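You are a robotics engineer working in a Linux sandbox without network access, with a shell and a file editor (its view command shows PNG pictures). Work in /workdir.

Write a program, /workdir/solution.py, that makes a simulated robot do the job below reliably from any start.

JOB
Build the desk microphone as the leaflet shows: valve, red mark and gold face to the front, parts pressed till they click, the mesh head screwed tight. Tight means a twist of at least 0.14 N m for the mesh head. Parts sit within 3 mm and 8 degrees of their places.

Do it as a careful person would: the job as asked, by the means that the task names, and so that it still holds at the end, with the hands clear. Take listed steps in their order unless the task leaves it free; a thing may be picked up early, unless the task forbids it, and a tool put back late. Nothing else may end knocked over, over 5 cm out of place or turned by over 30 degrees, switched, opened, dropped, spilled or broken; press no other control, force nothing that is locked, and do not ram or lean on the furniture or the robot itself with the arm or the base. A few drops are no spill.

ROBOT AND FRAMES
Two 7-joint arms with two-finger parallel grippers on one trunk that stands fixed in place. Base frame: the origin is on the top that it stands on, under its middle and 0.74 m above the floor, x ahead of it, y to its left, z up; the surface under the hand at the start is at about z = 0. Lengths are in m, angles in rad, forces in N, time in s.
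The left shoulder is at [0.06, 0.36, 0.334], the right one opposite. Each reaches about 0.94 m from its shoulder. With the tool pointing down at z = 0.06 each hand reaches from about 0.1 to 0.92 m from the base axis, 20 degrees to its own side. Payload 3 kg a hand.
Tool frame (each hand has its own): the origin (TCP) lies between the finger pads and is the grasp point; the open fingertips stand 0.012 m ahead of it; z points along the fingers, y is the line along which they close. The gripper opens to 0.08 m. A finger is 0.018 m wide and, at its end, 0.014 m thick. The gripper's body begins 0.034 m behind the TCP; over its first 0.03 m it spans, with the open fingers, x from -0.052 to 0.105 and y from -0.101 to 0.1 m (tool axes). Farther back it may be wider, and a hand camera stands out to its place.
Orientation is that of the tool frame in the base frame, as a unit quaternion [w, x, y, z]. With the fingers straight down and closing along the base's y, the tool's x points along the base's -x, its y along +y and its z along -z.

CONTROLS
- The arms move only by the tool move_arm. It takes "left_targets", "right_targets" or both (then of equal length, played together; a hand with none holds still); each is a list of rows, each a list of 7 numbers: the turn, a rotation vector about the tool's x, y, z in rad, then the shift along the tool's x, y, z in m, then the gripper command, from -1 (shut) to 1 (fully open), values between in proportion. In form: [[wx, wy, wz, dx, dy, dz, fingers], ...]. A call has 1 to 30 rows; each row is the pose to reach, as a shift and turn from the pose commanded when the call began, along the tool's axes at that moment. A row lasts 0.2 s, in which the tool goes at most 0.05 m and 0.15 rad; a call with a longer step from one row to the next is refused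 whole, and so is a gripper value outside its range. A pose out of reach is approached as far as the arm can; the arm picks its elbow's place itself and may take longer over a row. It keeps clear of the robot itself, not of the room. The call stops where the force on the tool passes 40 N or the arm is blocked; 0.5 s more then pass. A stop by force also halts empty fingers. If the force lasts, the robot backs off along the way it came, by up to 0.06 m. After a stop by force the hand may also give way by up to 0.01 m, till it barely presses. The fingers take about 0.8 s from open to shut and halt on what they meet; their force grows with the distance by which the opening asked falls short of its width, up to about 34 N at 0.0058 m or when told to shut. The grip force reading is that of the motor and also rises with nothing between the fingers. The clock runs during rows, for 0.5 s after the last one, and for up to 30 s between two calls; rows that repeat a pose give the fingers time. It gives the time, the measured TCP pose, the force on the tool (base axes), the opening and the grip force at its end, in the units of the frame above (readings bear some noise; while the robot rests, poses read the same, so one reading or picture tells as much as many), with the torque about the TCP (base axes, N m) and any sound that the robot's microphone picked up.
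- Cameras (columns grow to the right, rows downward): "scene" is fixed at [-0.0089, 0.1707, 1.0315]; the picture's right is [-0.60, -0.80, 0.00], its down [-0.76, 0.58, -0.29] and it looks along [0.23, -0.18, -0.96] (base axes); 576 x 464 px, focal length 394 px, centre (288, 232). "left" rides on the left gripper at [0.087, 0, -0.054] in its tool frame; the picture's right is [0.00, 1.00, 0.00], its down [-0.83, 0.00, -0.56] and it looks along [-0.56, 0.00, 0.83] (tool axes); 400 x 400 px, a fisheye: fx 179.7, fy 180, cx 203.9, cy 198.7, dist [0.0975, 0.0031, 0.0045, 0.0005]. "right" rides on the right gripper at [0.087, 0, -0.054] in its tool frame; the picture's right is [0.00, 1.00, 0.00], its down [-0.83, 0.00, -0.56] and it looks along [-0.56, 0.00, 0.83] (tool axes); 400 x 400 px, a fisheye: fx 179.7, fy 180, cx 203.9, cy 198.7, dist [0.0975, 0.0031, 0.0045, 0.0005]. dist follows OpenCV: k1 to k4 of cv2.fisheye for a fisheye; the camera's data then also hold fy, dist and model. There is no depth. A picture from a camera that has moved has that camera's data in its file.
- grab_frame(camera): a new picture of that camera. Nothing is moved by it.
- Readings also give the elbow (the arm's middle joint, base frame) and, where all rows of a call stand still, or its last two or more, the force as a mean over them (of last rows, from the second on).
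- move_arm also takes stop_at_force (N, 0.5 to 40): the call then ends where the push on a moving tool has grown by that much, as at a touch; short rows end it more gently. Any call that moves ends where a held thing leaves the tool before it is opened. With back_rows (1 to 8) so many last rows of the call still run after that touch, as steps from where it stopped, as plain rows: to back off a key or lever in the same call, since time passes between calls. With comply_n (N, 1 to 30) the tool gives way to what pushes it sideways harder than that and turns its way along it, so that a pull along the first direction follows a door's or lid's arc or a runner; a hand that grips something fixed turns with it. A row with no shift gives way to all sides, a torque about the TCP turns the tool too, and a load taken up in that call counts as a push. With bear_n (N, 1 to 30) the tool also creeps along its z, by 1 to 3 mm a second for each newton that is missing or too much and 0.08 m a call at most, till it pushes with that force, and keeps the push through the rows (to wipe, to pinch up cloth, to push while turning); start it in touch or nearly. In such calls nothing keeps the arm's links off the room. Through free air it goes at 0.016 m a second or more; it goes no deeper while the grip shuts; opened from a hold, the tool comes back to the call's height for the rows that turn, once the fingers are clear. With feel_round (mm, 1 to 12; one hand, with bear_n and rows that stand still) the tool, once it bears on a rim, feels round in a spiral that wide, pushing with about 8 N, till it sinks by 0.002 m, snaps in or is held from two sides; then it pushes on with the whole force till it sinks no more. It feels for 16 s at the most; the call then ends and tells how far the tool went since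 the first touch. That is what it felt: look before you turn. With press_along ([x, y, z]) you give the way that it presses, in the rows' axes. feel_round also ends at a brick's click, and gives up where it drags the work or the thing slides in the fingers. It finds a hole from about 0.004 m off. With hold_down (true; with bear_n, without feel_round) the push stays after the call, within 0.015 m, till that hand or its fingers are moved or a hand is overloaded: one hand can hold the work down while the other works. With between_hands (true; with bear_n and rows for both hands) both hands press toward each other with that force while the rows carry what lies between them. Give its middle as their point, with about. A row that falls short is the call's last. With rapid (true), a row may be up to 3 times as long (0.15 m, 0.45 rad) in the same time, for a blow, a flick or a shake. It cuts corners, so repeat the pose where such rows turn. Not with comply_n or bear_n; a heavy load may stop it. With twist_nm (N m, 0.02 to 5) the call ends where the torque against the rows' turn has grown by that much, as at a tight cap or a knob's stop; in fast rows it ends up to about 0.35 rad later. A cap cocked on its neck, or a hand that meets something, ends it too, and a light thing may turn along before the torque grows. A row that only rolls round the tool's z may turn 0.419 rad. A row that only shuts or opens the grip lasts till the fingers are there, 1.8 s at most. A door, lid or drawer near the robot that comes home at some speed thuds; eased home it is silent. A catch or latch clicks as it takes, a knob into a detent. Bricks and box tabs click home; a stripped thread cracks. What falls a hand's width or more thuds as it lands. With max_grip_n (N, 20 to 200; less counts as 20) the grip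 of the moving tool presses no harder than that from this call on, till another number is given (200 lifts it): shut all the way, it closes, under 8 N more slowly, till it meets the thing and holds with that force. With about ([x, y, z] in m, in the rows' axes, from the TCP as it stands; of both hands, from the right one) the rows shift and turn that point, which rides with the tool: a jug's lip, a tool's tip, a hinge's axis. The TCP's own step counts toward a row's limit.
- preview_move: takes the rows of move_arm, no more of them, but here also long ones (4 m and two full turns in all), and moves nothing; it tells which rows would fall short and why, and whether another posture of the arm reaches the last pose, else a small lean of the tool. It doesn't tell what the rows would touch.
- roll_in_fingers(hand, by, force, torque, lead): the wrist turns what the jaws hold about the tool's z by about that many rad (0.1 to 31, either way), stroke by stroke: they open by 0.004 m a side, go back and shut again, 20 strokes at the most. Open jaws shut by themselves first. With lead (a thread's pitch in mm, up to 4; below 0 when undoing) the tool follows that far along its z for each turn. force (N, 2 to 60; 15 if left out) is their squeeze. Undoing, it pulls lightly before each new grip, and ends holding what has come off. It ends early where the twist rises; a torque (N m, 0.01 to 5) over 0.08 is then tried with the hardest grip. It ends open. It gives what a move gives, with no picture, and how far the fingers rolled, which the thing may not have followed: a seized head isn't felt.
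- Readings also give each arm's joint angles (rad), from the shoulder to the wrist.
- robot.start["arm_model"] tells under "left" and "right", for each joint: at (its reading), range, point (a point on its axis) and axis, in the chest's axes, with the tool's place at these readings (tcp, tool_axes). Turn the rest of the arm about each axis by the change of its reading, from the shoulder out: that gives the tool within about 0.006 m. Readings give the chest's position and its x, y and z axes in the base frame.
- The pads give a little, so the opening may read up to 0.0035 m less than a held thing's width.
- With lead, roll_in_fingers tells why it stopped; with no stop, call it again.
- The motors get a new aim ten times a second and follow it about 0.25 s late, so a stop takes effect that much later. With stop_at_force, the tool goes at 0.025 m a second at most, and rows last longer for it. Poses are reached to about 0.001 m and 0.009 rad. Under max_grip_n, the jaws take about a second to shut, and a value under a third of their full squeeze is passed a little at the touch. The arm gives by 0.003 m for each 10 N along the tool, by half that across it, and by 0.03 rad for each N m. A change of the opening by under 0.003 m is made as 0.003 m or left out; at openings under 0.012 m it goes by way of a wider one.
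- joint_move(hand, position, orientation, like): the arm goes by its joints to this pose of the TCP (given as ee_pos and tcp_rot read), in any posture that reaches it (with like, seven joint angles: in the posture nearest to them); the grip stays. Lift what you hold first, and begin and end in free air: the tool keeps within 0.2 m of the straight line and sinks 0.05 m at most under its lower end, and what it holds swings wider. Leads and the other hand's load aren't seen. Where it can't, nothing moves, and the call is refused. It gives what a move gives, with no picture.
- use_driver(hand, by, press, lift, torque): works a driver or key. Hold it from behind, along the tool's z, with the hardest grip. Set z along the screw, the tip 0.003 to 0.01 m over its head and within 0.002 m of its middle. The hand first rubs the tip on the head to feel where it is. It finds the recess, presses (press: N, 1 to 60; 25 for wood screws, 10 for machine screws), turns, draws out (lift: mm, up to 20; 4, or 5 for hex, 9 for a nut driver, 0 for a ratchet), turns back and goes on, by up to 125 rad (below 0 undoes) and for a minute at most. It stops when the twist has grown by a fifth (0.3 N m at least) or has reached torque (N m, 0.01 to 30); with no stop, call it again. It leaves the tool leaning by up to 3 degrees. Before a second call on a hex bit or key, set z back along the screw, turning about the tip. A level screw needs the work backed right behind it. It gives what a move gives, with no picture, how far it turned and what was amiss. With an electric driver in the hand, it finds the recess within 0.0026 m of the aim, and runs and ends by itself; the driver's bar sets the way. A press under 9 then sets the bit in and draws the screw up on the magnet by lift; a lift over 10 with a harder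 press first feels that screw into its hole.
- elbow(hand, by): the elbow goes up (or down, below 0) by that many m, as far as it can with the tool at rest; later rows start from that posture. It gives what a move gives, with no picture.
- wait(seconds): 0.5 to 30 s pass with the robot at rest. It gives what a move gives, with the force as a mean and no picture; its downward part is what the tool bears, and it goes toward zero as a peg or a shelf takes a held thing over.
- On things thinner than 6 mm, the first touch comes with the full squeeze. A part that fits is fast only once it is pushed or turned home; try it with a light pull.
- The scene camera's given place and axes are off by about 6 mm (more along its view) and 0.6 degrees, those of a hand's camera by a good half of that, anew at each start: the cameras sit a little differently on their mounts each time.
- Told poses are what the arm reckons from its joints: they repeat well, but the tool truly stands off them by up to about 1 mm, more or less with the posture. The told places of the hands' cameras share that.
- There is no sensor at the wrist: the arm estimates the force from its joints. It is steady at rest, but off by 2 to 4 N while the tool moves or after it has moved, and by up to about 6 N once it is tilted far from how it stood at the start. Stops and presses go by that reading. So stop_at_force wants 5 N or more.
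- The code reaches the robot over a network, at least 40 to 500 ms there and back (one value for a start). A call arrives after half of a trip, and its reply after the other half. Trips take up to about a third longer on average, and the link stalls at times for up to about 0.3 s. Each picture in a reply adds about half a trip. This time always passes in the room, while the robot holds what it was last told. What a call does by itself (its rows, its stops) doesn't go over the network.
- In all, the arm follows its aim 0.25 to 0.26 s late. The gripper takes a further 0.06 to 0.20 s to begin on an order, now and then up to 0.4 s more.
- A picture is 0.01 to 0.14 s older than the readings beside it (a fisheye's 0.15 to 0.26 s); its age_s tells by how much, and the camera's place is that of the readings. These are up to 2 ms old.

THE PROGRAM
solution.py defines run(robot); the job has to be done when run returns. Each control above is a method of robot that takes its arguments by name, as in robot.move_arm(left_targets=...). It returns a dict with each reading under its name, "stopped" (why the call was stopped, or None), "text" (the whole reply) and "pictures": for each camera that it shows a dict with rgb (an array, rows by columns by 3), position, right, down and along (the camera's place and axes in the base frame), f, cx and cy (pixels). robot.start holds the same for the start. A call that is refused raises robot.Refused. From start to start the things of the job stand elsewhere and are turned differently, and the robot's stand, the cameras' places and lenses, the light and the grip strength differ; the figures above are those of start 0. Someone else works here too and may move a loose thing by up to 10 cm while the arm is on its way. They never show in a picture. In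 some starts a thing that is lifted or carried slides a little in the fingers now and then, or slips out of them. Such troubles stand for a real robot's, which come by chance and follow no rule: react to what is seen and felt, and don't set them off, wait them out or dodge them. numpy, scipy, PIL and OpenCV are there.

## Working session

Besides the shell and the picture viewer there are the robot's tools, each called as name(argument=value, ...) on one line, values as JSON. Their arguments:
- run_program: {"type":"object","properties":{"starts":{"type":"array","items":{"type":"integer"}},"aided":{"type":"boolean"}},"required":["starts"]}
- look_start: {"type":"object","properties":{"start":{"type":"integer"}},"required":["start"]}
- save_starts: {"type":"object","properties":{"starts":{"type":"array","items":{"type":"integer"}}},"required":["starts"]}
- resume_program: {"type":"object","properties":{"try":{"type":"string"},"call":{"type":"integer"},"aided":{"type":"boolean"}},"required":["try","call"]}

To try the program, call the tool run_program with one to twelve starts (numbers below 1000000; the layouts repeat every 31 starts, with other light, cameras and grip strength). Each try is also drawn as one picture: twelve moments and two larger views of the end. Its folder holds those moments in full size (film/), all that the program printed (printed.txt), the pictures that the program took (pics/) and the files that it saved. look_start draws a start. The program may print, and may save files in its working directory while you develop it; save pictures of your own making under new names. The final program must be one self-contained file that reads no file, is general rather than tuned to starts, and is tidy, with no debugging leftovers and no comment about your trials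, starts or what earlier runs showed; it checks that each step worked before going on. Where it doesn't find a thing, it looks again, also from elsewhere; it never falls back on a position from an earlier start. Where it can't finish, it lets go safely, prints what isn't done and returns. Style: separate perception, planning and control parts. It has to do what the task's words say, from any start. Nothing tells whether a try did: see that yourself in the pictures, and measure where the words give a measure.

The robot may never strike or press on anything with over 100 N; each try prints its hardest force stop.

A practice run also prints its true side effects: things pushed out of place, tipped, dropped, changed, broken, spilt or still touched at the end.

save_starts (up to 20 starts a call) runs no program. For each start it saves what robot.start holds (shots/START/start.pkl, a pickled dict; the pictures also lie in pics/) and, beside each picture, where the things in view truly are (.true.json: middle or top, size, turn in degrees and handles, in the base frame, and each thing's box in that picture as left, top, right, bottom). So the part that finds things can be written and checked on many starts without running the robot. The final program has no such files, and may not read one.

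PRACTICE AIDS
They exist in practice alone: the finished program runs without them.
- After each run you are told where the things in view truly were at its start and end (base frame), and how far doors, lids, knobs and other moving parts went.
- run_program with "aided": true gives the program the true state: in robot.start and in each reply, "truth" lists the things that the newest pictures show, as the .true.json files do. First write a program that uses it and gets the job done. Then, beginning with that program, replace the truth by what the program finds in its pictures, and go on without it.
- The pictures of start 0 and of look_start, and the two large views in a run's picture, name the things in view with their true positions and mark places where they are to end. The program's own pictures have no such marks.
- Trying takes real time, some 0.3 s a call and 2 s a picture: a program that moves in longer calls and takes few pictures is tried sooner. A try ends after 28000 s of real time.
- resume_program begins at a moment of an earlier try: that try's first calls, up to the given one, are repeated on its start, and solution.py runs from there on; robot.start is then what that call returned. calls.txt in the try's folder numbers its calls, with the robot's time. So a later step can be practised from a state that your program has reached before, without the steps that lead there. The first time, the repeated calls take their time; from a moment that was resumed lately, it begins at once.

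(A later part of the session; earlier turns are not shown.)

```bash
cd /workdir; cut -c1-175 runs/044_start64/log.txt | sed 's/  */ /g; s/stop: stopped in row/STOP/; s/the force on the tool changed.*//' | sed -n '1,125p'
```

```text
 0 0 ----- find the parts
 6 0 landmarks [230.3 -64.6 0. ] [ 0. 0. -21.7] 0.79 [ 313.7 -305.7 0. ] [ 0. 0. -0.1] 0.67 0.42 [501. -14. 0.] [ 0. 0. -12.]
 23 0 calibrated left [-2. -1.5 0.2] [-0.5 0. -0.3] foot [232.6 -63.4 0. ] [ 0. 0. -21.7] 0.87 5
 41 0 calibrated right [ 0.3 1.9 -0.2] [-0.1 0.2 -0.2] foot [231.9 -62.9 0. ] [ 0. 0. -21.6] 0.90 5
 41 0 rack [ 317.2 -305. 0. ] [ 0. 0. -0.1] 0.75
 41 0 search body sleeve [341. 291.9 0. ] [0. 0. 0.] 0.62 0.44
 41 0 search mesh head [143.4 100.2 0. ] [0. 0. 0.1] 0.81 0.55
 41 0 redness 1.78
 41 0 search head plate [ 254.3 -340.3 0. ] [ 0. 0. -20.4] 0.79 0.65
 41 0 search damper ring [224. 117.5 0. ] [0. 0. 0.1] 0.88 0.73
 41 0 search frame [ 179.2 -220.6 0. ] [ 0. 0. -4.4] 0.70 0.73
 41 0 search transformer can [291. 107.9 0. ] [0. 0. 0.] 0.88 0.76
 41 0 search left knob [338.6 90.1 0. ] [0. 0. 0.] 0.66 0.61
 41 0 search right knob [177.4 264.5 0. ] [0. 0. 0.] 0.61 0.42
 41 0 ----- fit the damper ring
 41 0 plan damper ring right cost 3.65 pitch -20 [0.9 0.4 0.3 2.2 0.1 0.9 0.5] slack 5
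 45 0 check damper ring [224.5 117.3 0. ] [0. 0. 0.1] 0.94 72
 49 0 check damper ring [224.6 117.5 0. ] [0. 0. 0.1] 0.95 127
 49 0 at grip [ 0.3 0.2 -0.3] [-0.1 0. 0. ]
 50 84 gripped gap 46.1 36.60 [-0.2, -1.4, 0.1]
 55 0 held [-0.6 -0.2 0.4] [0. 0. 0.] 0.75 101 slid [-1.2 -0.3 1.1] [ 0. -0.8 0. ] 0.79
 55 0 check foot [231.9 -62.7 0. ] [ 0. 0. -21.6] 0.90 115
 59 0 held [-0.4 -0.1 0.4] [ 0. -0. 0.] 0.82 100 slid [-0.9 -0. 1. ] [ 0. -0.9 0. ] 0.89
 59 0 check foot [232. -62.6 0. ] [ 0. 0. -21.6] 0.76 159
 61 96 before [ 0. -0. 0.7] [0.1 0.1 0.3]
 63 100 ~ move_arm STOP 8 (right hand): 
 63 100 touch -1.3 [0.5, -2.0, 0.4] [0.292 0.493]
 64 102 bear 11 -1.5 [0.4, -5.3, 12.7] [0.392 0.493]
 65 103 bear 15 -1.5 [-1.1, -3.0, 15.2] [0.392 0.493]
 69 0 after [-0.3 -0.2 0.2] [0. 0. 0.] 0.92 56
 69 0 ----- fit the transformer can
 69 0 plan transformer can right cost 2.07 pitch -10 [1. 0.4 0.1 2.2 0. 0.7 0.3] slack 4
 73 0 check transformer can [291.1 107.7 0. ] [0. 0. 0.] 0.77 53
 77 0 check transformer can [290.9 107.4 0. ] [0. 0. 0.] 0.80 89
 77 0 at grip [-0.6 0.1 -0. ] [-0.2 -0.2 0. ]
 78 121 gripped gap 29.0 36.70 [0.7, 0.1, 0.6]
 83 0 held [-0.6 -0.1 0. ] [-0. 0.1 -0. ] 0.83 57 slid [-0.7 -0.1 0.1] [-0. 1. -0.] 0.84
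 83 0 check foot [232.2 -62.3 0. ] [ 0. 0. -21.6] 0.84 197
 87 0 held [ 0.1 -0.1 0.1] [-0. 0.1 -0. ] 0.84 59 slid [ 0.4 -0.2 -0.1] [-0. 1.2 -0. ] 0.87
 87 0 check foot [232.3 -62.4 0. ] [ 0. 0. -21.6] 0.77 186
 89 133 before [-0.3 -0.3 0.1] [-0.2 -0.1 -0.1]
 91 136 ~ move_arm STOP 7 (right hand): 
 91 136 touch 1.2 [-0.2, -1.3, 0.1] [ 0.342 -0.462]
 92 138 bear 11 1.0 [0.1, -1.3, 10.4] [ 0.242 -0.462]
 93 140 ~ move_arm heard: snap
 93 140 bear 15 0.1 [-0.8, -2.8, 11.6] [-0.158 -0.462]
 97 0 after [ 0.3 -0.2 0.1] [0. 0. 0.] 0.83 69
 97 0 ----- fit the frame
 97 0 plan frame left cost 1.81 pitch -10 [1.2 0.5 0.2 2. 0.1 0.7 1.1] slack 4
104 0 check frame [ 179.2 -220.8 0. ] [ 0. 0. -4.7] 0.85 156
108 0 check frame [ 178.4 -220.4 0. ] [ 0. 0. -4.8] 0.77 197
108 0 at grip [-1.4 -0.1 -0.3] [ 0.1 -0. -0. ]
110 164 gripped gap 44.5 37.20 [-0.1, -1.2, 0.2]
115 0 held [-0.1 0.6 0.3] [-0. -0.1 0. ] 0.83 171 slid [0.1 0.6 1.2] [-0.1 -1.3 -0. ] 0.85
115 0 check foot [232.6 -63.2 0. ] [ 0. 0. -21.7] 0.94 99
118 0 held [-0. 0.1 0.2] [-0. -0.1 0. ] 0.76 170 slid [0.2 0.1 1. ] [-0.1 -1.4 0. ] 0.84
118 0 check foot [232.7 -63.1 0. ] [ 0. 0. -21.8] 0.95 114
119 174 before [ 0.3 0. -0.3] [ 0. 0.1 -0.2]
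121 177 ~ move_arm STOP 7 (left hand): 
121 177 touch 1.0 [0.2, -0.2, 0.0] [-0.005 -0.314]
122 179 bear 11 0.9 [-0.8, 0.7, 7.5] [ 0.395 -0.514]
123 181 bear 15 0.8 [-1.7, 2.1, 14.9] [ 0.595 -0.714]
124 182 bear 18 0.8 [-0.3, 2.6, 15.1] [ 0.495 -0.814]
125 184 ~ move_arm heard: snap
125 184 bear 21 -0.2 [-0.3, 0.7, 16.8] [0.095 0.286]
129 0 after [-0.3 -0.1 0.2] [ 0. 0. -0.1] 0.80 167
129 0 ----- fit the green board
129 0 plan green board left cost 4.36 pitch -30 [ 1.2 0.8 0. 1.4 -0.2 1.4 -0.3] slack 4
133 0 racked [ 316.2 -210.5 8. ] [ 0. 2.9 -0.1] 0.81 35
137 0 racked [ 316. -210.2 8. ] [ 0. 3.2 -0.1] 0.74 47
137 0 at grip [-0.1 0.2 -0.7] [-0.1 -0.3 -0.1]
138 200 gripped gap 1.1 37.20 [-2.9, 0.7, -1.2]
143 0 held [-0.2 -0.3 -0.1] [ 0. -0. -0.] 0.45 49 slid [-5.1 -0.2 6.6] [-0. 5.6 -0. ] 0.58
143 0 check foot [233.3 -63.2 0. ] [ 0. 0. -21.8] 0.92 78
143 0 base frame [-0.3 0.1 0. ] [0. 0. 0.] 0.86 97
146 0 held [0.2 0.3 0. ] [-0. 0. 0.] 0.00 21 slid [-4.2 -0.2 6.9] [ 0. -6.4 -0. ] 0.70
146 0 check foot [233. -63.2 0. ] [ 0. 0. -21.7] 0.92 84
146 0 check left knob [339. 89.6 0. ] [0. 0. 0.] 0.40 28
146 0 base frame [-0.4 0.1 0. ] [0. 0. 0.] 0.79 112
148 211 before [-0.2 0.1 0.4] [-0.1 -0.1 -0. ]
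149 213 ~ move_arm STOP 9 (left hand): 
149 213 touch 41.5 [-0.6, 0.7, 0.3] [-0.167 -0.128]
150 215 borne 41.2 [-1.2, 2.2, 9.9] [ 0.133 -0.628]
154 219 ~ move_arm STOP 2 (left hand): 
154 219 touch 41.3 [-0.5, 0.1, 0.0] [-0.067 0.472]
155 220 borne 41.0 [-1.2, -0.4, 9.7] [-0.067 0.472]
159 225 ~ move_arm STOP 2 (left hand): 
159 225 touch 41.2 [0.8, 0.9, 0.7] [ 0.133 -0.028]
160 226 borne 41.0 [0.3, 1.3, 9.4] [ 0.133 -0.728]
164 230 ~ move_arm STOP 3 (left hand): 
164 230 touch 41.2 [0.3, 0.0, 0.2] [-0.067 1.372]
165 232 borne 41.1 [0.4, -0.3, 8.8] [0.333 1.372]
169 236 ~ move_arm STOP 3 (left hand): 
169 236 touch 40.5 [1.1, 0.5, -1.1] [-0.467 -1.428]
170 238 borne 40.2 [1.6, 2.4, 9.2] [-0.867 -1.628]
174 242 ~ move_arm STOP 2 (left hand): 
174 242 touch 40.5 [0.1, 0.5, 1.1] [0.933 2.472]
175 243 borne 40.3 [-0.3, 0.4, 9.9] [0.833 2.372]
179 248 ~ move_arm STOP 2 (left hand): 
179 248 touch 39.8 [1.5, 1.0, 1.3] [-0.567 -1.428]
180 249 borne 39.8 [0.0, 2.7, 8.5] [-0.667 -2.228]
184 254 ~ move_arm STOP 3 (left hand): 
184 254 touch 40.2 [1.0, 0.3, 0.6] [ 1.633 -0.528]
185 255 borne 39.8 [0.6, 1.0, 9.4] [ 1.433 -1.228]
189 259 ~ move_arm STOP 2 (left hand): 
189 259 touch 40.2 [1.1, -0.6, 0.0] [2.033 0.972]
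190 261 borne 40.0 [0.4, -0.3, 9.5] [2.033 0.672]
194 265 ~ move_arm STOP 2 (left hand): 
194 265 touch 40.0 [1.8, 0.1, 0.6] [ 1.533 -0.928]
195 266 borne 39.4 [0.7, 1.3, 9.5] [ 1.433 -2.028]
199 271 ~ move_arm STOP 3 (left hand): 
199 271 touch 39.9 [-0.5, -0.1, 0.2] [1.233 1.372]
200 272 borne 39.7 [-0.7, 0.2, 9.5] [1.433 1.272]
204 277 ~ move_arm STOP 3 (left hand): 
204 277 touch 39.1 [0.5, 0.7, -0.2] [ 1.333 -2.428]
205 278 borne 38.6 [0.0, 1.8, 9.8] [ 1.133 -3.428]
209 283 ~ move_arm STOP 2 (left hand): 
209 283 touch 39.3 [0.3, 0.0, -1.1] [2.433 2.772]
210 284 borne 38.9 [-0.5, 0.5, 11.0] [2.433 2.372]
214 289 ~ move_arm STOP 3 (left hand): 
214 289 touch 37.7 [-0.7, 0.9, 0.3] [ 0.033 -2.928]
215 290 borne 37.4 [-0.6, 0.5, 6.7] [-0.067 -3.728]
219 294 ~ move_arm STOP 2 (left hand): 
219 294 touch 37.8 [-0.4, 0.3, -0.1] [-1.267 1.072]
220 296 borne 37.5 [-0.1, 0.2, 9.5] [-1.367 0.772]
```

```bash
cd /workdir; wc -l src/*.py; cat src/6_job.py
```

```text
   27 src/0_head.py
  220 src/1_geometry.py
  156 src/2_kit.py
  293 src/3_perception.py
  453 src/4_planning.py
  147 src/5_control.py
  685 src/6_job.py
 1981 total
# ======================================================================================
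# The job
# ======================================================================================

LOOSE_PARTS = [SLEEVE, HEAD, PLATE, RING, FRAME, CAN, *KNOBS]  # the easiest to tell apart come first
SURE = 0.6  # a fit with this much support is taken for the thing

# Stand-ins for what has not been found yet.
UNSEEN_PARTS = Body([Block(250, -50, 0, 85, 440, 880)])
UNSEEN_LEAFLET = Body([Block(560, 0, 0, 266, 380, 1200)])
UNSEEN_RACK = Body([Block(315, -400, 0, 180, 60, 220), *(solid.moved(standing(0.315, -0.255)) for solid in ROOM)])


class Bench:
    """What is known of the things on the bench."""

    def __init__(self):
        self.places = {}        # of the things that stand on the bench or in the rack
        self.fitted = {}        # poses of the parts on the microphone, in the foot's frame
        self.held = None
        self.foot_moved = False

    def place(self, thing):
        return self.places[FOOT] @ self.fitted[thing] if thing in self.fitted else self.places[thing]

    def seat(self, part):
        return self.places[FOOT] @ pose(np.array(part.seat) * MM)

    def shape(self, thing):
        """The thing as it now looks: the foot comes with the parts on it."""
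        if thing is not FOOT:
            return thing
        return replace(FOOT, solids=FOOT.solids + [solid.moved(place) for part, place in self.fitted.items()
                                                   for solid in part.solids])

    def missing(self):
        return [FOOT] * self.foot_moved + [part for part in STEPS
                                           if part not in (*self.places, *self.fitted, self.held)]

    def bodies(self, *without):
        left_out = (*without, *self.fitted) if FOOT in without else without
        return [thing.at(self.place(thing)) for thing in (*self.places, *self.fitted) if thing not in left_out]

    def surroundings(self, *without):
        room = Body(ROOM, self.places[RACK]) if RACK in self.places else UNSEEN_RACK
        return self.bodies(*without) + [Body([solid], room.pose) for solid in room.solids]

    def obstacles(self, *without):
        bodies = self.surroundings(*without)
        if LEAFLET not in self.places:
            bodies.append(UNSEEN_LEAFLET)
        if self.missing():
            bodies.append(UNSEEN_PARTS)
        if self.foot_moved:
            top = self.shape(FOOT).at(np.eye(4)).bounds()[1][2]
            bodies.append(Body([Round(0, 0, 0, top / MM, 160)], self.places[FOOT]))
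        return bodies


class Pilot:
    """Takes the arms about, clear of everything on the bench."""

    def __init__(self, rig, bench):
        self.arms, self.bench = rig.arms, bench

    def space(self, arm):
        """The arm's room as things stand."""
        other = self.arms[other_hand(arm.hand)]
        return Space(arm.hand, self.bench.obstacles(), other.joints, arm.opening, arm.load, arm.barred)

    def free_space(self, arm, gap, *without):
        """The room of the bare arm once it has the bench to itself."""
        return Space(arm.hand, self.bench.obstacles(*without), REST_POSTURE, gap, barred=arm.barred)

    def travel(self, arm, posture):
        path = self.space(arm).route(arm.joints, posture)
        stopped = arm.follow(path) if path else REFUSED
        if stopped:
            raise Trouble(f"the {arm.hand} arm did not get through: {stopped}")

    def rest(self, arm):
        if np.abs(arm.joints - REST_POSTURE).max() > 0.1:
            self.travel(arm, REST_POSTURE)

    def take_turn(self, arm):
        """Clears the bench for one arm."""
        self.rest(self.arms[other_hand(arm.hand)])

    def approach(self, arm, stroke):
        """Goes to the top of a stroke. One that cannot be got to is barred for later plans."""
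        self.take_turn(arm)
        try:
            self.travel(arm, stroke.posture)
        except Trouble as trouble:
            if REFUSED in str(trouble):
                arm.barred.append(stroke.low)
            raise

    def reach(self, arm, tool):
        """Goes to a tool pose if it is clear. Returns whether it got there."""
        stroke = best_stroke(self.space(arm), tool, 0, arm.joints, least=0)
        if stroke.posture is None:
            return False
        try:
            self.travel(arm, stroke.posture)
        except Trouble as trouble:
            log('TROUBLE', trouble)  #DEV
            return False
        return True


class Scout:
    """Finds the things with the hands' cameras and keeps the bench's record of them true."""

    OVERVIEWS = ({"right": (0.24, -0.22), "left": (0.24, 0.18)}, {"right": (0.27, -0.32), "left": (0.27, 0.02)})
    CALIBRATION_LOOKS = ((0.19, 0, 25, 20), (0.19, 70, 25, 25), (0.17, 140, 20, 15), (0.23, 70, 10, 5),
                         (0.17, -30, 35, 30), (0.2, 105, 15, 15), (0.2, 35, 30, 10), (0.22, -60, 20, 20))
    SEARCH_SPOTS = [np.array([x, y, 0.02]) for x in (0.16, 0.34) for y in (0.22, -0.04, -0.3)]

    def __init__(self, pilot):
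        self.pilot, self.arms, self.bench = pilot, pilot.arms, pilot.bench

    def survey(self):
        """Measures both cameras and finds everything."""
        overviews = self.find_landmarks()
        views = [view for arm in self.arms.values() for view in self.calibrate(arm)]
        views += [View(view.picture, arm.mount, view.blockers) for arm, view in overviews]
        if rack := search_rack(views, ROBOT_BODY):
            self.note_rack(rack.pose)
            log('rack', rack.pose, rack.support)  #DEV
        views = [view.behind(self.bench.bodies(RACK, *STEPS)) for view in views]
        for part in LOOSE_PARTS:
            self.locate(part, views)

    def note_rack(self, place):
        self.bench.places[RACK] = place
        self.bench.places.update({part: in_slot(part, place) for part in STEPS if part.slot})

    def find_landmarks(self):
        """Finds the foot, the leaflet and the rack from high above the bench. Returns the arms' views."""
        overviews = []
        for spots in self.OVERVIEWS:
            for hand, spot in spots.items():
                if self.pilot.reach(arm := self.arms[hand], tool_pose((*spot, 0.31), 0)):
                    overviews.append((arm, arm.look()))
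            views = [view for _, view in overviews]
            foot, rack = search(views, FOOT, ROBOT_BODY), search_rack(views, ROBOT_BODY)
            leaflets = colour_peaks(views, LEAFLET, ROBOT_BODY, 1)
            log('landmarks', *[x for f in (foot, rack) if f for x in (f.pose, f.support)], *(leaflets[0] if leaflets else ()))  #DEV
            if foot and rack and leaflets and min(foot.support, rack.support) > 0.4:
                self.bench.places.update({FOOT: foot.pose, LEAFLET: leaflets[0][1]})
                self.note_rack(rack.pose)
                return overviews
        raise Trouble("the foot, the rack or the leaflet is not to be seen")

    def calibrate(self, arm):
        """Measures how a hand's camera sits on its mount, from looks at the foot. Returns those views."""
        self.pilot.take_turn(arm)
        foot, views, pads = self.bench.places[FOOT], [], []
        side = -1 if arm.hand == "left" else 1
        for distance, heading, tilt, ahead in self.CALIBRATION_LOOKS:
            tool = look_pose(carried(foot, UP * 0.028), distance, side * heading, tilt, ahead)
            if len(views) < 5 and self.pilot.reach(arm, tool):
                views.append(arm.look())
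                pads.append(Body(finger_pads(arm.gap), arm.tool))
        found = fit_mount(views, foot, pads) if len(views) >= 4 else None
        if found: log('calibrated', arm.hand, arm.mount @ found.mount, 'foot', found.pose, found.support, len(views))  #DEV
        if not found or found.support < 0.72:
            raise Trouble(f"the {arm.hand} camera's views of the foot do not agree")
        arm.mount, self.bench.places[FOOT] = arm.mount @ found.mount, found.pose
        return [view.remounted(found.mount) for view in views]

    def peek(self, target, earlier):
        """A view of a point from above, away from where the earlier views were taken; None if out of reach."""
        options = []
        busy = [arm for arm in self.arms.values() if arm.load]
        for arm in busy or self.arms.values():
            space = Space(arm.hand, self.bench.obstacles(), REST_POSTURE, arm.opening, arm.load)
            for distance, heading, (tilt, ahead) in itertools.product(
                    (0.2, 0.3, 0.4), range(0, 360, 45), ((15, 15), (35, 20))):
                tool = look_pose(target, distance, heading, tilt, ahead)
                stroke = best_stroke(space, tool, 0, arm.joints, least=0)
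                eye = carried(tool, CAMERA[:3, 3])
                repeats = sum(length(view.eye - eye) < 0.08 for view in earlier)
                if stroke.posture is not None and not any(
                        body.hides(target[None], eye, 0.01)[0] for body in ROBOT_BODY + self.bench.bodies(FOOT, *STEPS)):
                    options.append((stroke.cost + 2 * repeats + 20 * distance, arm, tool))
        for _, arm, tool in sorted(options, key=lambda option: option[0])[:3]:
            self.pilot.take_turn(arm)
            if self.pilot.reach(arm, tool):
                return self.look(arm)
        return None

    def look(self, arm):
        """A view that knows what the held part hides."""
        view = arm.look()
        return view.behind([Body(arm.load.solids, arm.tool @ arm.load.pose)]) if arm.load else view

    def search(self, thing, views):
        """Looks for a thing all over the bench, and notes its place if that is sure. Returns the best fit."""
        found = search(views, self.bench.shape(thing), ROBOT_BODY + self.bench.surroundings(thing))
        log('search', thing.name, *((found.pose, found.support, found.colour) if found else ()))  #DEV
        if found and found.support >= SURE:
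            self.bench.places[thing] = found.pose
            self.bench.foot_moved &= thing is not FOOT
        return found

    def locate(self, thing, views):
        """Finds a standing thing in the views, adding more views until it is sure."""
        for attempt in range(2 * len(self.SEARCH_SPOTS)):
            found = self.search(thing, views) if views else None
            if found and found.support >= SURE:
                return
            target = carried(found.pose, UP * 0.03) if found and attempt % 2 == 0 else self.SEARCH_SPOTS[attempt // 2]
            if view := self.peek(target, views):
                views.append(view)
        raise Trouble(f"the {thing.name} is not to be seen")

    def locate_missing(self):
        views = []
        for thing in self.bench.missing():
            self.locate(thing, views)

    def check_things(self, view, target):
        """Refines the target's place and sees whether things near by still stand in theirs. Trouble if not."""
        moved = []
        for thing, place in self.bench.places.items():
            if thing not in (FOOT, *LOOSE_PARTS) or thing is not target and length(place[:3, 3] - view.eye) > 0.3:
                continue
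            clear = view.behind(self.bench.bodies(thing) + [part.at(self.bench.place(part))
                                                            for part in self.bench.fitted if thing is FOOT])
            found = fit([clear], thing.at(place), freedom(2 * MM, 2 * MM, yaw=0.03 * thing.keyed))
            in_sight = found.count >= 20 and clear.sees(carried(place, UP[None] * thing.levels[-1] * MM))[0]
            if thing is target or found.support < 0.5 and in_sight: log('   check', thing.name, found.pose, found.support, found.count)  #DEV
            if thing is target and found.support >= 0.5:
                self.bench.places[thing] = best_turn([clear], thing, found.pose) if thing is PLATE else found.pose
            elif thing is target and found.count >= 12 or in_sight and found.support < 0.35:
                moved.append(thing)
        for thing in moved:
            if thing is FOOT:
                self.bench.foot_moved = True
            else:
                del self.bench.places[thing]
        for thing in moved:
            self.search(thing, [view])
        if moved:
            raise Trouble("no longer in its place: " + ", ".join(thing.name for thing in moved))

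    def see_standing(self, arm, part):
        """Where a part stands that is about to be taken, by a fresh look."""
        view = arm.look()
        note('standing', part=part.name, hand=arm.hand, mount=arm.mount, place=self.bench.places[part])  #DEV
        self.check_things(view, part)
        place = self.bench.places[part]
        if not part.slot:
            return place
        free = freedom(1.5 * MM, 1.5 * MM, pitch=0.005 + 0.6 * part.lean, axes=place)
        found = fit([view.behind(self.bench.bodies(part))], part.at(place @ pose(turn=(0, part.lean, 0))), free)
        log('   racked', found.pose, found.support, found.count)  #DEV
        if found.support < 0.3:
            raise Trouble(f"the {part.name} is not in the rack")
        return upright(found.pose, 6 * MM)

    def see_load(self, arm, view):
        """Notes where the held part sits in the fingers."""
        note('load', part=self.bench.held.name, hand=arm.hand, mount=arm.mount, held=arm.load.pose)  #DEV
        found = fit_held(view, arm.load, arm.tool)
        if found.support >= 0.35:
            arm.load = Body(arm.load.solids, found.pose)
        if self.bench.held is PLATE:
            arm.load = PLATE.at(inverse(arm.tool) @ best_turn([view], PLATE, arm.tool @ arm.load.pose))

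    def see_seat(self, arm, part):
        """Where the held part is to end, by a fresh look at it, at the foot and at the part that takes it."""
        view = arm.look()
        self.see_load(arm, view)
        view = view.behind([part.at(arm.tool @ arm.load.pose)])
        self.check_things(view, FOOT)
        seat = self.bench.seat(part)
        if part.base:
            base = part.base.at(self.bench.place(part.base))
            found = fit([view.behind(self.bench.bodies(part.base))], base, freedom(0.6 * MM, 0.6 * MM), reaches=(3, 2, 1.5))
            log('   base', part.base.name, pose((found.pose - base.pose)[:3, 3]), found.support, found.count)  #DEV
            if found.support >= 0.5:
                seat = pose((found.pose - base.pose)[:3, 3]) @ seat
        return seat

    def see_fitted(self, arm, part):
        """Whether a part sits in its place on the microphone, as far as a fresh look shows."""
        view = arm.look().behind(self.bench.bodies(part))
        place = self.bench.place(part)
        found = fit([view], part.at(place), freedom(1 * MM, 1 * MM, 2 * MM, yaw=0.03 * part.keyed))
        log('after', inverse(self.bench.seat(part)) @ found.pose, found.support, found.count)  #DEV
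< truncated lines 303-376 >
....025, stop_at_force=10):
            arm.barred.append(low)
            raise Trouble(f"the fingers did not get down to the {part.name}: {stopped}")
        place = self.scout.see_standing(arm, part)
        error = inverse(place @ grip) @ arm.tool
        log('at grip', error)  #DEV
        if length(error[:3, 3]) > 0.8 * MM or hold.flat and length(turn_of(error)) > 0.025:
            arm.move(place @ grip @ inverse(arm.tool) @ arm.aim, 0.02)
        held = inverse(arm.tool) @ place
        if hold.flat:
            point = np.array(hold.point) * MM
            held = pose(carried(held, point), turn_of(inverse(grip))) @ pose(-point)
        held[1, 3] -= carried(held, np.array(hold.point) * MM)[1]
        arm.fingers(0, max_grip_n=200)
        log('gripped', 'gap %.1f' % (arm.gap * 1000), arm.reading('finger_force'), arm.reading('wrist_force'))  #DEV
        if not self.gap_fits(arm, hold):
            raise Trouble(f"the fingers missed the {part.name}")
        self.arm, self.hold, self.source = arm, hold, self.bench.places.pop(part)
        arm.load, self.bench.held = part.at(held), part

    @staticmethod
    def gap_fits(arm, hold):
        return max(0.4, hold.width - 5) < arm.gap / MM < hold.width + 2

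    def holds_on(self):
        return self.gap_fits(self.arm, self.hold)

    def check_hold(self):
        if not self.holds_on():
            raise Trouble(f"the {self.bench.held.name} slipped out of the fingers")

    def forget_load(self):
        self.arm.load = None
        self.arm = self.hold = self.bench.held = None

    # ---- setting down

    def stroke_to(self, target):
        arm, part = self.arm, self.bench.held
        space = self.pilot.free_space(arm, release_opening(self.hold))
        return plan_setting(part, arm.load.pose, target, space, arm.joints)

    def put_down(self, places=()):
        """Stands the held part at one of the places, or else where it came from or on a free spot."""
        arm, part = self.arm, self.bench.held
        spots = [] if part.slot else parking_spots(self.bench.obstacles(), 5)
        for place in [*places, self.source, *(standing(*spot, yaw_of(self.source)) for spot in spots)]:
            if (stroke := self.stroke_to(place)).posture is not None:
                self.pilot.approach(arm, stroke)
                self.check_hold()
                stood = stroke.low @ arm.load.pose
                self.scout.see_load(arm, arm.look())
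                self.enter(part, stood @ inverse(arm.load.pose))
                self.bench.places[part] = stood
                return self.let_go(stroke.height)
        raise Trouble(f"there is no place to put the {part.name} down")

    def set_in(self, part):
        arm, rig = self.arm, self.arm.rig
        stroke = self.stroke_to(self.bench.seat(part))
        if stroke.posture is None or self.hold is not part.hold:
            self.put_down()
            raise Trouble(f"the {part.name} has to be taken another way")
        self.pilot.approach(arm, stroke)
        home = stroke.low
        for height in (0.004, 0.003):
            self.check_hold()
            home = self.home(part, home)
            arm.settle(raised(home, part.entry * MM + height))
        log('before', inverse(raised(home, part.entry * MM + height)) @ arm.tool)  #DEV
        due = rig.latched + part.clicks
        try:
            if part is HEAD:
                self.cap(raised(home, self.HEAD_DROP))
            else:
                self.enter(part, home)
                self.press(part, home, due)
        except Trouble:
            arm.move(raised(home, stroke.height), 0.03, stop_at_force=25)
            raise
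        self.bench.fitted[part] = inverse(self.bench.places[FOOT]) @ self.bench.seat(part)
        self.let_go(stroke.height + 0.01)
        if rig.latched < due or not self.scout.see_fitted(arm, part):
            raise Defect(f"the {part.name} did not stay in its place")

    def home(self, part, planned):
        """The tool pose at which the held part is home, turned about as planned if the part is round."""
        yaw = yaw_of(planned @ self.arm.load.pose)
        seat = self.scout.see_seat(self.arm, part)
        return (seat if part.keyed else standing(*seat[:2, 3], yaw, seat[2, 3])) @ inverse(self.arm.load.pose)

    def height_over(self, home):
        return self.arm.tool[2, 3] - home[2, 3]

    def lower(self, home):
        """Lowers the held part until something bears it. Returns whether it is then nearly home."""
        arm = self.arm
        for _ in range(6):
            stopped = None
            for level, speed in ((0.008, 0.015), (-0.005, 0.008)):
                if not stopped and arm.aim[2, 3] > home[2, 3] + level:
                    stopped = arm.rise(home[2, 3] + level - arm.aim[2, 3], speed, stop_at_force=6)
            touch = self.height_over(home)
            log('touch %.1f' % (touch * 1000), arm.reading('wrist_force'), (arm.tool - home)[:2, 3] * 1000)  #DEV
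            if stopped == FELL_SHORT:
                arm.barred.append(home)
                raise Trouble(stopped)
            if touch > self.NEARLY_HOME:
                arm.bear(9, rows=3, comply_n=2)
                log('borne %.1f' % (self.height_over(home) * 1000), arm.reading('wrist_force'), (arm.tool - home)[:2, 3] * 1000)  #DEV
            if not self.NEARLY_HOME < self.height_over(home) < touch - 1.5 * MM:
                break
        return self.height_over(home) <= self.NEARLY_HOME

    def enter(self, part, home):
        """Gets the held part down into its place, trying ever farther aside while it meets a rim."""
        axes = (home @ self.arm.load.pose)[:3, :2]
        for offset in probe_offsets(part):
            aside = pose(axes @ offset) @ home
            if offset.any():
                self.arm.rise(0.005, 0.02)
                self.arm.settle(raised(aside, self.height_over(home)), 0.01)
            self.check_hold()
            if self.lower(home):
                return
        raise Trouble(f"the {part.name} does not go in")

    def press(self, part, home, due):
        """Presses ever harder until the latch clicks; a part that has none is pressed down firmly."""
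        arm, rig = self.arm, self.arm.rig
        for force in self.PRESS_FORCES:
            if rig.latched >= due and (part.clicks or force > 15):
                return
            arm.bear(force, comply_n=3)
            log('bear %d %.1f' % (force, self.height_over(home) * 1000), arm.reading('wrist_force'), (arm.tool - home)[:2, 3] * 1000)  #DEV
        if rig.latched < due:
            raise Trouble(f"the {part.name} does not click")

    def cap(self, above_thread):
        """Lowers the head over the capsule without leaning on anything: a sideways push unlatches the plate."""
        for _ in range(3):
            if not self.arm.move(above_thread, 0.012, stop_at_force=6):
                return
            log('cap stop %.1f' % (self.height_over(above_thread) * 1000), self.arm.reading('wrist_force'))  #DEV
            if self.height_over(above_thread) < 2 * MM:
                return
        raise Trouble("the mesh head does not go over the capsule")

    def let_go(self, rise):
        arm, opening = self.arm, release_opening(self.hold)
        arm.fingers(opening)
        self.forget_load()
        arm.rise(rise)


class HeadDriver:
    """Screws the head down with a light grip, the tool turning about the head's axis by the last joint alone.

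    The plate under the head unlatches at a small sideways push, so the axis is measured first, the strokes
    are short, and the robot listens after every step.
    """

    GRIP_HEIGHT = 34.5 * MM
    OPENING = 0.062
    STROKE, STEP = 0.9, 0.15          # rad
    FREE_RUN = 17.6                   # the head turns freely for at least so long (rad)
    LONGEST_RUN = 30
    LIGHT, FIRM = 6, 12               # grip forces (N)
    TIGHT, AMPLY_TIGHT = 0.14, 0.19   # N m

    def __init__(self, scout):
        self.scout, self.pilot, self.bench = scout, scout.pilot, scout.bench
        self.turned = 0.0
        self.slack_width = 0.053      # the opening at which the fingers just touch
        self.arm = self.sweep = self.middle = None
        self.offset = np.zeros(3)     # what the aim has to stand off for the tool to be on the axis

    def tighten(self):
        self.scout.locate_missing()
        seat = self.bench.seat(HEAD)
        self.sweep = cheapest(plan_sweep(self.pilot.free_space(arm, self.OPENING), carried(seat, UP * self.GRIP_HEIGHT),
                                         yaw_of(seat), self.STROKE / 2) for arm in self.pilot.arms.values())
        if self.sweep.hand is None:
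            raise Trouble("neither hand can turn the mesh head")
        log('sweep', self.sweep.hand, self.sweep.stroke.posture.round(1), self.sweep.back, self.sweep.forth)  #DEV
        self.arm = arm = self.pilot.arms[self.sweep.hand]
        arm.fingers(self.OPENING + 0.008)
        self.pilot.approach(arm, self.sweep.stroke)
        self.scout.check_things(arm.look(), FOOT)
        self.middle = self.sweep.stroke.low.copy()
        self.middle[:2, 3] = self.bench.seat(HEAD)[:2, 3]
        try:
            if stopped := arm.move(self.middle, 0.025, stop_at_force=8):
                raise Trouble(f"the fingers did not get round the mesh head: {stopped}")
            arm.fingers(self.OPENING)
            self.centre()
            self.screw()
            self.check_mark()
        finally:
            arm.fingers(self.OPENING + 0.008)
            arm.rise(self.sweep.stroke.height)

    @property
    def angle(self):
        return turn_of(inverse(self.middle) @ self.arm.tool)[2]

    def spin(self, angle):
        """Turns the tool to an angle from its middle pose."""
        like = spun(self.arm.hand, self.arm.joints, angle - self.angle)
        stopped = self.arm.swing(like, pose(self.offset) @ self.middle @ pose(turn=(0, 0, angle)))
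        if stopped and "left the tool" not in stopped:
            raise Trouble(f"the hand does not turn: {stopped}")

    def spin_open(self, angle):
        """Turns the open hand, and learns from where it then stands."""
        self.spin(angle)
        self.offset = np.clip(self.offset - 0.4 * (self.arm.tool - self.middle)[:3, 3] * (1, 1, 0), -1.5 * MM, 1.5 * MM)

    def centre(self):
        """Puts the tool's axis on the head's, as seen from three sides."""
        views = []
        for angle in (self.sweep.forth, -self.sweep.back, 0):
            self.spin_open(angle)
            views.append(self.arm.look())
            note('centre', hand=self.arm.hand, mount=self.arm.mount, middle=self.middle)  #DEV
        head = HEAD.at(raised(self.bench.seat(HEAD), -self.turned * HEAD_LEAD))
        found = fit(views, head, freedom(2 * MM, 2 * MM, 2 * MM), freedom(0.3 * MM, 0.3 * MM, 0.3 * MM))
        log('centre', inverse(head.pose) @ found.pose, found.support, found.mount, 'off', self.offset * 1000)  #DEV
        if found.support < 0.5 or found.pose[2, 3] > head.pose[2, 3] + 3 * MM:
            raise Trouble("the mesh head does not sit on its thread")
        self.middle[:2, 3] = found.pose[:2, 3]

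    def screw(self):
        """Runs the head down in long strokes, then feels for the tight spot in ever shorter ones."""
        twists = [0.0, 0.0]
        while twists[-1] < self.AMPLY_TIGHT and min(twists[-2:]) < self.TIGHT:
            if self.turned > self.LONGEST_RUN:
                raise Defect("the mesh head does not get tight")
            if twists[-1] >= 0.06:
                twists.append(self.stroke(0.09, self.FIRM))
            elif self.turned < self.FREE_RUN - 0.1:
                twists.append(self.stroke(min(self.STROKE, self.FREE_RUN - self.turned), self.LIGHT))
            else:
                twists.append(self.stroke(0.25, self.FIRM))

    def stroke(self, angle, force):
        """Grips, turns and lets go. Returns the twist that the head bore at the end."""
        arm, rig = self.arm, self.arm.rig
        latched = rig.latched
        self.spin_open(-angle / 2)
        p0 = (arm.tool - self.middle)[:2, 3] * 1000  #DEV
        arm.fingers(self.slack_width - force / GRIP_STIFFNESS, rows=3)
        f0 = arm.reading("finger_force")  #DEV
        self.slack_width += 0.4 * np.clip(arm.reading("finger_force") - force, -4, 4) / GRIP_STIFFNESS
        steps = math.ceil(angle / self.STEP - 0.01)
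        for step in range(1, steps + 1):
            self.spin(angle * (step / steps - 0.5))
            self.turned += angle / steps
            if rig.latched < latched:
                self.spin(angle * ((step - 0.5) / steps - 0.5))
                break
        borne = arm.reading("moment")[2]
        p1, f1 = (arm.tool - self.middle)[:2, 3] * 1000, arm.reading("finger_force")  #DEV
        arm.fingers(self.OPENING, rows=3)
        log('stroke %.2f to %.2f F %.0f>%.0f twist %.2f' % (angle, self.turned, f0, f1, borne - arm.reading("moment")[2]), p0.round(1), p1.round(1), 'w %.1f' % (self.slack_width * 1000), truth_of(rig, 'mesh head', 'head plate'))  #DEV
        if step < steps or rig.latched < latched:
            rig.call("wait", seconds=1)
            if rig.latched < latched:
                raise Defect("the head plate came unlatched")
            self.centre()
            return 0.0
        return borne - arm.reading("moment")[2]

    def check_mark(self):
        self.spin_open(0)
        view = self.arm.look().behind(self.bench.bodies(PLATE))
        place = self.bench.place(PLATE)
        turned = best_turn([view], PLATE, place)
        log('mark', inverse(place) @ turned)  #DEV
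        note('mark', hand=self.arm.hand, mount=self.arm.mount, place=place)  #DEV


def persist(step, *arguments, tries=6):
    """Tries a step until it goes without trouble."""
    for tries_left in reversed(range(tries)):
        try:
            return step(*arguments)
        except Trouble as trouble:
            log('TROUBLE', trouble)  #DEV
            if not tries_left:
                raise
            print(f"Trying again: {trouble}.")


def run(robot):
    rig = Rig(robot)
    pilot = Pilot(rig, Bench())
    scout = Scout(pilot)
    fitter = Fitter(scout)
    steps = [("find the parts", scout.survey)]
    for part in STEPS:
        steps.append((f"fit the {part.name}", partial(fitter.install, part)))
        if part is HEAD:
            steps.append(("screw the mesh head tight", HeadDriver(scout).tighten))
    try:
        while steps:
            log('-----', steps[0][0])  #DEV
            persist(steps[0][1])
            steps.pop(0)
        print("The microphone is built.")
    except (Trouble, Defect) as reason:
        log('GAVE UP', reason)  #DEV
        print(f"Stopped: {reason}. Not done: {', '.join(name for name, _ in steps)}.")
    with suppress(Trouble):
        if fitter.arm and fitter.holds_on():
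            persist(fitter.put_down, tries=3)
    for arm in rig.arms.values():
        with suppress(Trouble):
            persist(pilot.rest, arm, tries=3)
```

```bash
cd /workdir; sed -n 255,380p src/6_job.py
```

```text
        if not part.slot:
            return place
        free = freedom(1.5 * MM, 1.5 * MM, pitch=0.005 + 0.6 * part.lean, axes=place)
        found = fit([view.behind(self.bench.bodies(part))], part.at(place @ pose(turn=(0, part.lean, 0))), free)
        log('   racked', found.pose, found.support, found.count)  #DEV
        if found.support < 0.3:
            raise Trouble(f"the {part.name} is not in the rack")
        return upright(found.pose, 6 * MM)

    def see_load(self, arm, view):
        """Notes where the held part sits in the fingers."""
        note('load', part=self.bench.held.name, hand=arm.hand, mount=arm.mount, held=arm.load.pose)  #DEV
        found = fit_held(view, arm.load, arm.tool)
        if found.support >= 0.35:
            arm.load = Body(arm.load.solids, found.pose)
        if self.bench.held is PLATE:
            arm.load = PLATE.at(inverse(arm.tool) @ best_turn([view], PLATE, arm.tool @ arm.load.pose))

    def see_seat(self, arm, part):
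        """Where the held part is to end, by a fresh look at it, at the foot and at the part that takes it."""
        view = arm.look()
        self.see_load(arm, view)
        view = view.behind([part.at(arm.tool @ arm.load.pose)])
        self.check_things(view, FOOT)
        seat = self.bench.seat(part)
        if part.base:
            base = part.base.at(self.bench.place(part.base))
            found = fit([view.behind(self.bench.bodies(part.base))], base, freedom(0.6 * MM, 0.6 * MM), reaches=(3, 2, 1.5))
            log('   base', part.base.name, pose((found.pose - base.pose)[:3, 3]), found.support, found.count)  #DEV
            if found.support >= 0.5:
                seat = pose((found.pose - base.pose)[:3, 3]) @ seat
        return seat

    def see_fitted(self, arm, part):
        """Whether a part sits in its place on the microphone, as far as a fresh look shows."""
        view = arm.look().behind(self.bench.bodies(part))
        place = self.bench.place(part)
        found = fit([view], part.at(place), freedom(1 * MM, 1 * MM, 2 * MM, yaw=0.03 * part.keyed))
        log('after', inverse(self.bench.seat(part)) @ found.pose, found.support, found.count)  #DEV
        note('after', part=part.name, hand=arm.hand, mount=arm.mount, place=place)  #DEV
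        return found.count < 30 or found.support >= 0.35 and length((found.pose - place)[:3, 3]) < 3 * MM


class Fitter:
    """Takes one part at a time and presses it home."""

    PRESS_FORCES = (11, 15, 18, 21, 24, 27, 30)
    NEARLY_HOME = 3.5 * MM
    HEAD_DROP = 2.5 * MM  # the head is let go just above its thread, where it centres itself
    AWKWARD = 6           # a transfer that costs more is split in two if that is easier

    def __init__(self, scout):
        self.scout, self.pilot, self.bench = scout, scout.pilot, scout.bench
        self.arms = scout.arms
        self.arm = self.hold = self.source = None  # of the part that is held

    def install(self, part):
        """One try at fitting a part, from wherever the last try ended."""
        if self.arm and not self.holds_on():
            self.forget_load()
        self.scout.locate_missing()
        if not self.arm:
            self.fetch(part)
        self.set_in(part)

    # ---- taking

    def transfer(self, part, holds, source, target):
        """The best way to take a part at source and set it at target."""
        def spaces(arm, hold):
            taking = self.pilot.free_space(arm, pick_opening(hold))
            return taking, self.pilot.free_space(arm, release_opening(hold), part)

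        return cheapest(plan_transfer(part, hold, source, target, [spaces(arm, hold) for arm in self.arms.values()])
                        for hold in holds)

    def fetch(self, part):
        """Picks a part up for setting it in; out of a tight corner, by way of a free spot on the bench."""
        source, seat = self.bench.places[part], self.bench.seat(part)
        plan = self.transfer(part, [part.hold], source, seat)
        if plan.cost > self.AWKWARD and not part.slot:
            for spot in parking_spots(self.bench.obstacles(part), 3):
                parking = standing(*spot, yaw_of(seat))
                detour = self.transfer(part, [part.hold, *part.spare_holds], source, parking)
                if detour.cost + 3 < plan.cost and self.transfer(part, [part.hold], parking, seat).cost < self.AWKWARD:
                    self.pick(part, detour)
                    self.put_down([parking])
                    plan = self.transfer(part, [part.hold], parking, seat)
                    break
        if plan.hand is None:
            raise Trouble(f"neither hand can get at the {part.name}")
        self.pick(part, plan)

    def pick(self, part, plan):
        log('plan', part.name, plan.hand, 'cost', float(plan.cost), 'pitch %.0f' % -math.degrees(math.asin(plan.take.low[2, 0])), plan.take.posture.round(1), 'slack %.0f' % (plan.take.slack * 1000))  #DEV
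        arm, opening = self.arms[plan.hand], pick_opening(plan.hold)
        grip = inverse(self.bench.places[part]) @ plan.take.low
        arm.fingers(opening)
        self.pilot.approach(arm, plan.take)
        low = self.scout.see_standing(arm, part) @ grip
        if best_stroke(self.pilot.free_space(arm, opening), low, plan.take.height, least=-0.005).posture is None:
            raise Trouble(f"the {part.name} has to be taken another way")
        try:
            self.grasp(arm, part, plan.hold, grip, low)
        except Trouble:
            arm.fingers(opening)
            arm.move(raised(low, plan.take.height), 0.08)
            raise
        arm.rise(0.02, 0.04) or arm.move(raised(low, plan.take.height), 0.1)
        self.check_hold()

    def grasp(self, arm, part, hold, grip, low):
        if stopped := arm.move(raised(low, 0.03), 0.08) or arm.move(low, 0.025, stop_at_force=10):
            arm.barred.append(low)
            raise Trouble(f"the fingers did not get down to the {part.name}: {stopped}")
        place = self.scout.see_standing(arm, part)
        error = inverse(place @ grip) @ arm.tool
        log('at grip', error)  #DEV
        if length(error[:3, 3]) > 0.8 * MM or hold.flat and length(turn_of(error)) > 0.025:
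            arm.move(place @ grip @ inverse(arm.tool) @ arm.aim, 0.02)
        held = inverse(arm.tool) @ place
        if hold.flat:
            point = np.array(hold.point) * MM
            held = pose(carried(held, point), turn_of(inverse(grip))) @ pose(-point)
        held[1, 3] -= carried(held, np.array(hold.point) * MM)[1]
        arm.fingers(0, max_grip_n=200)
```

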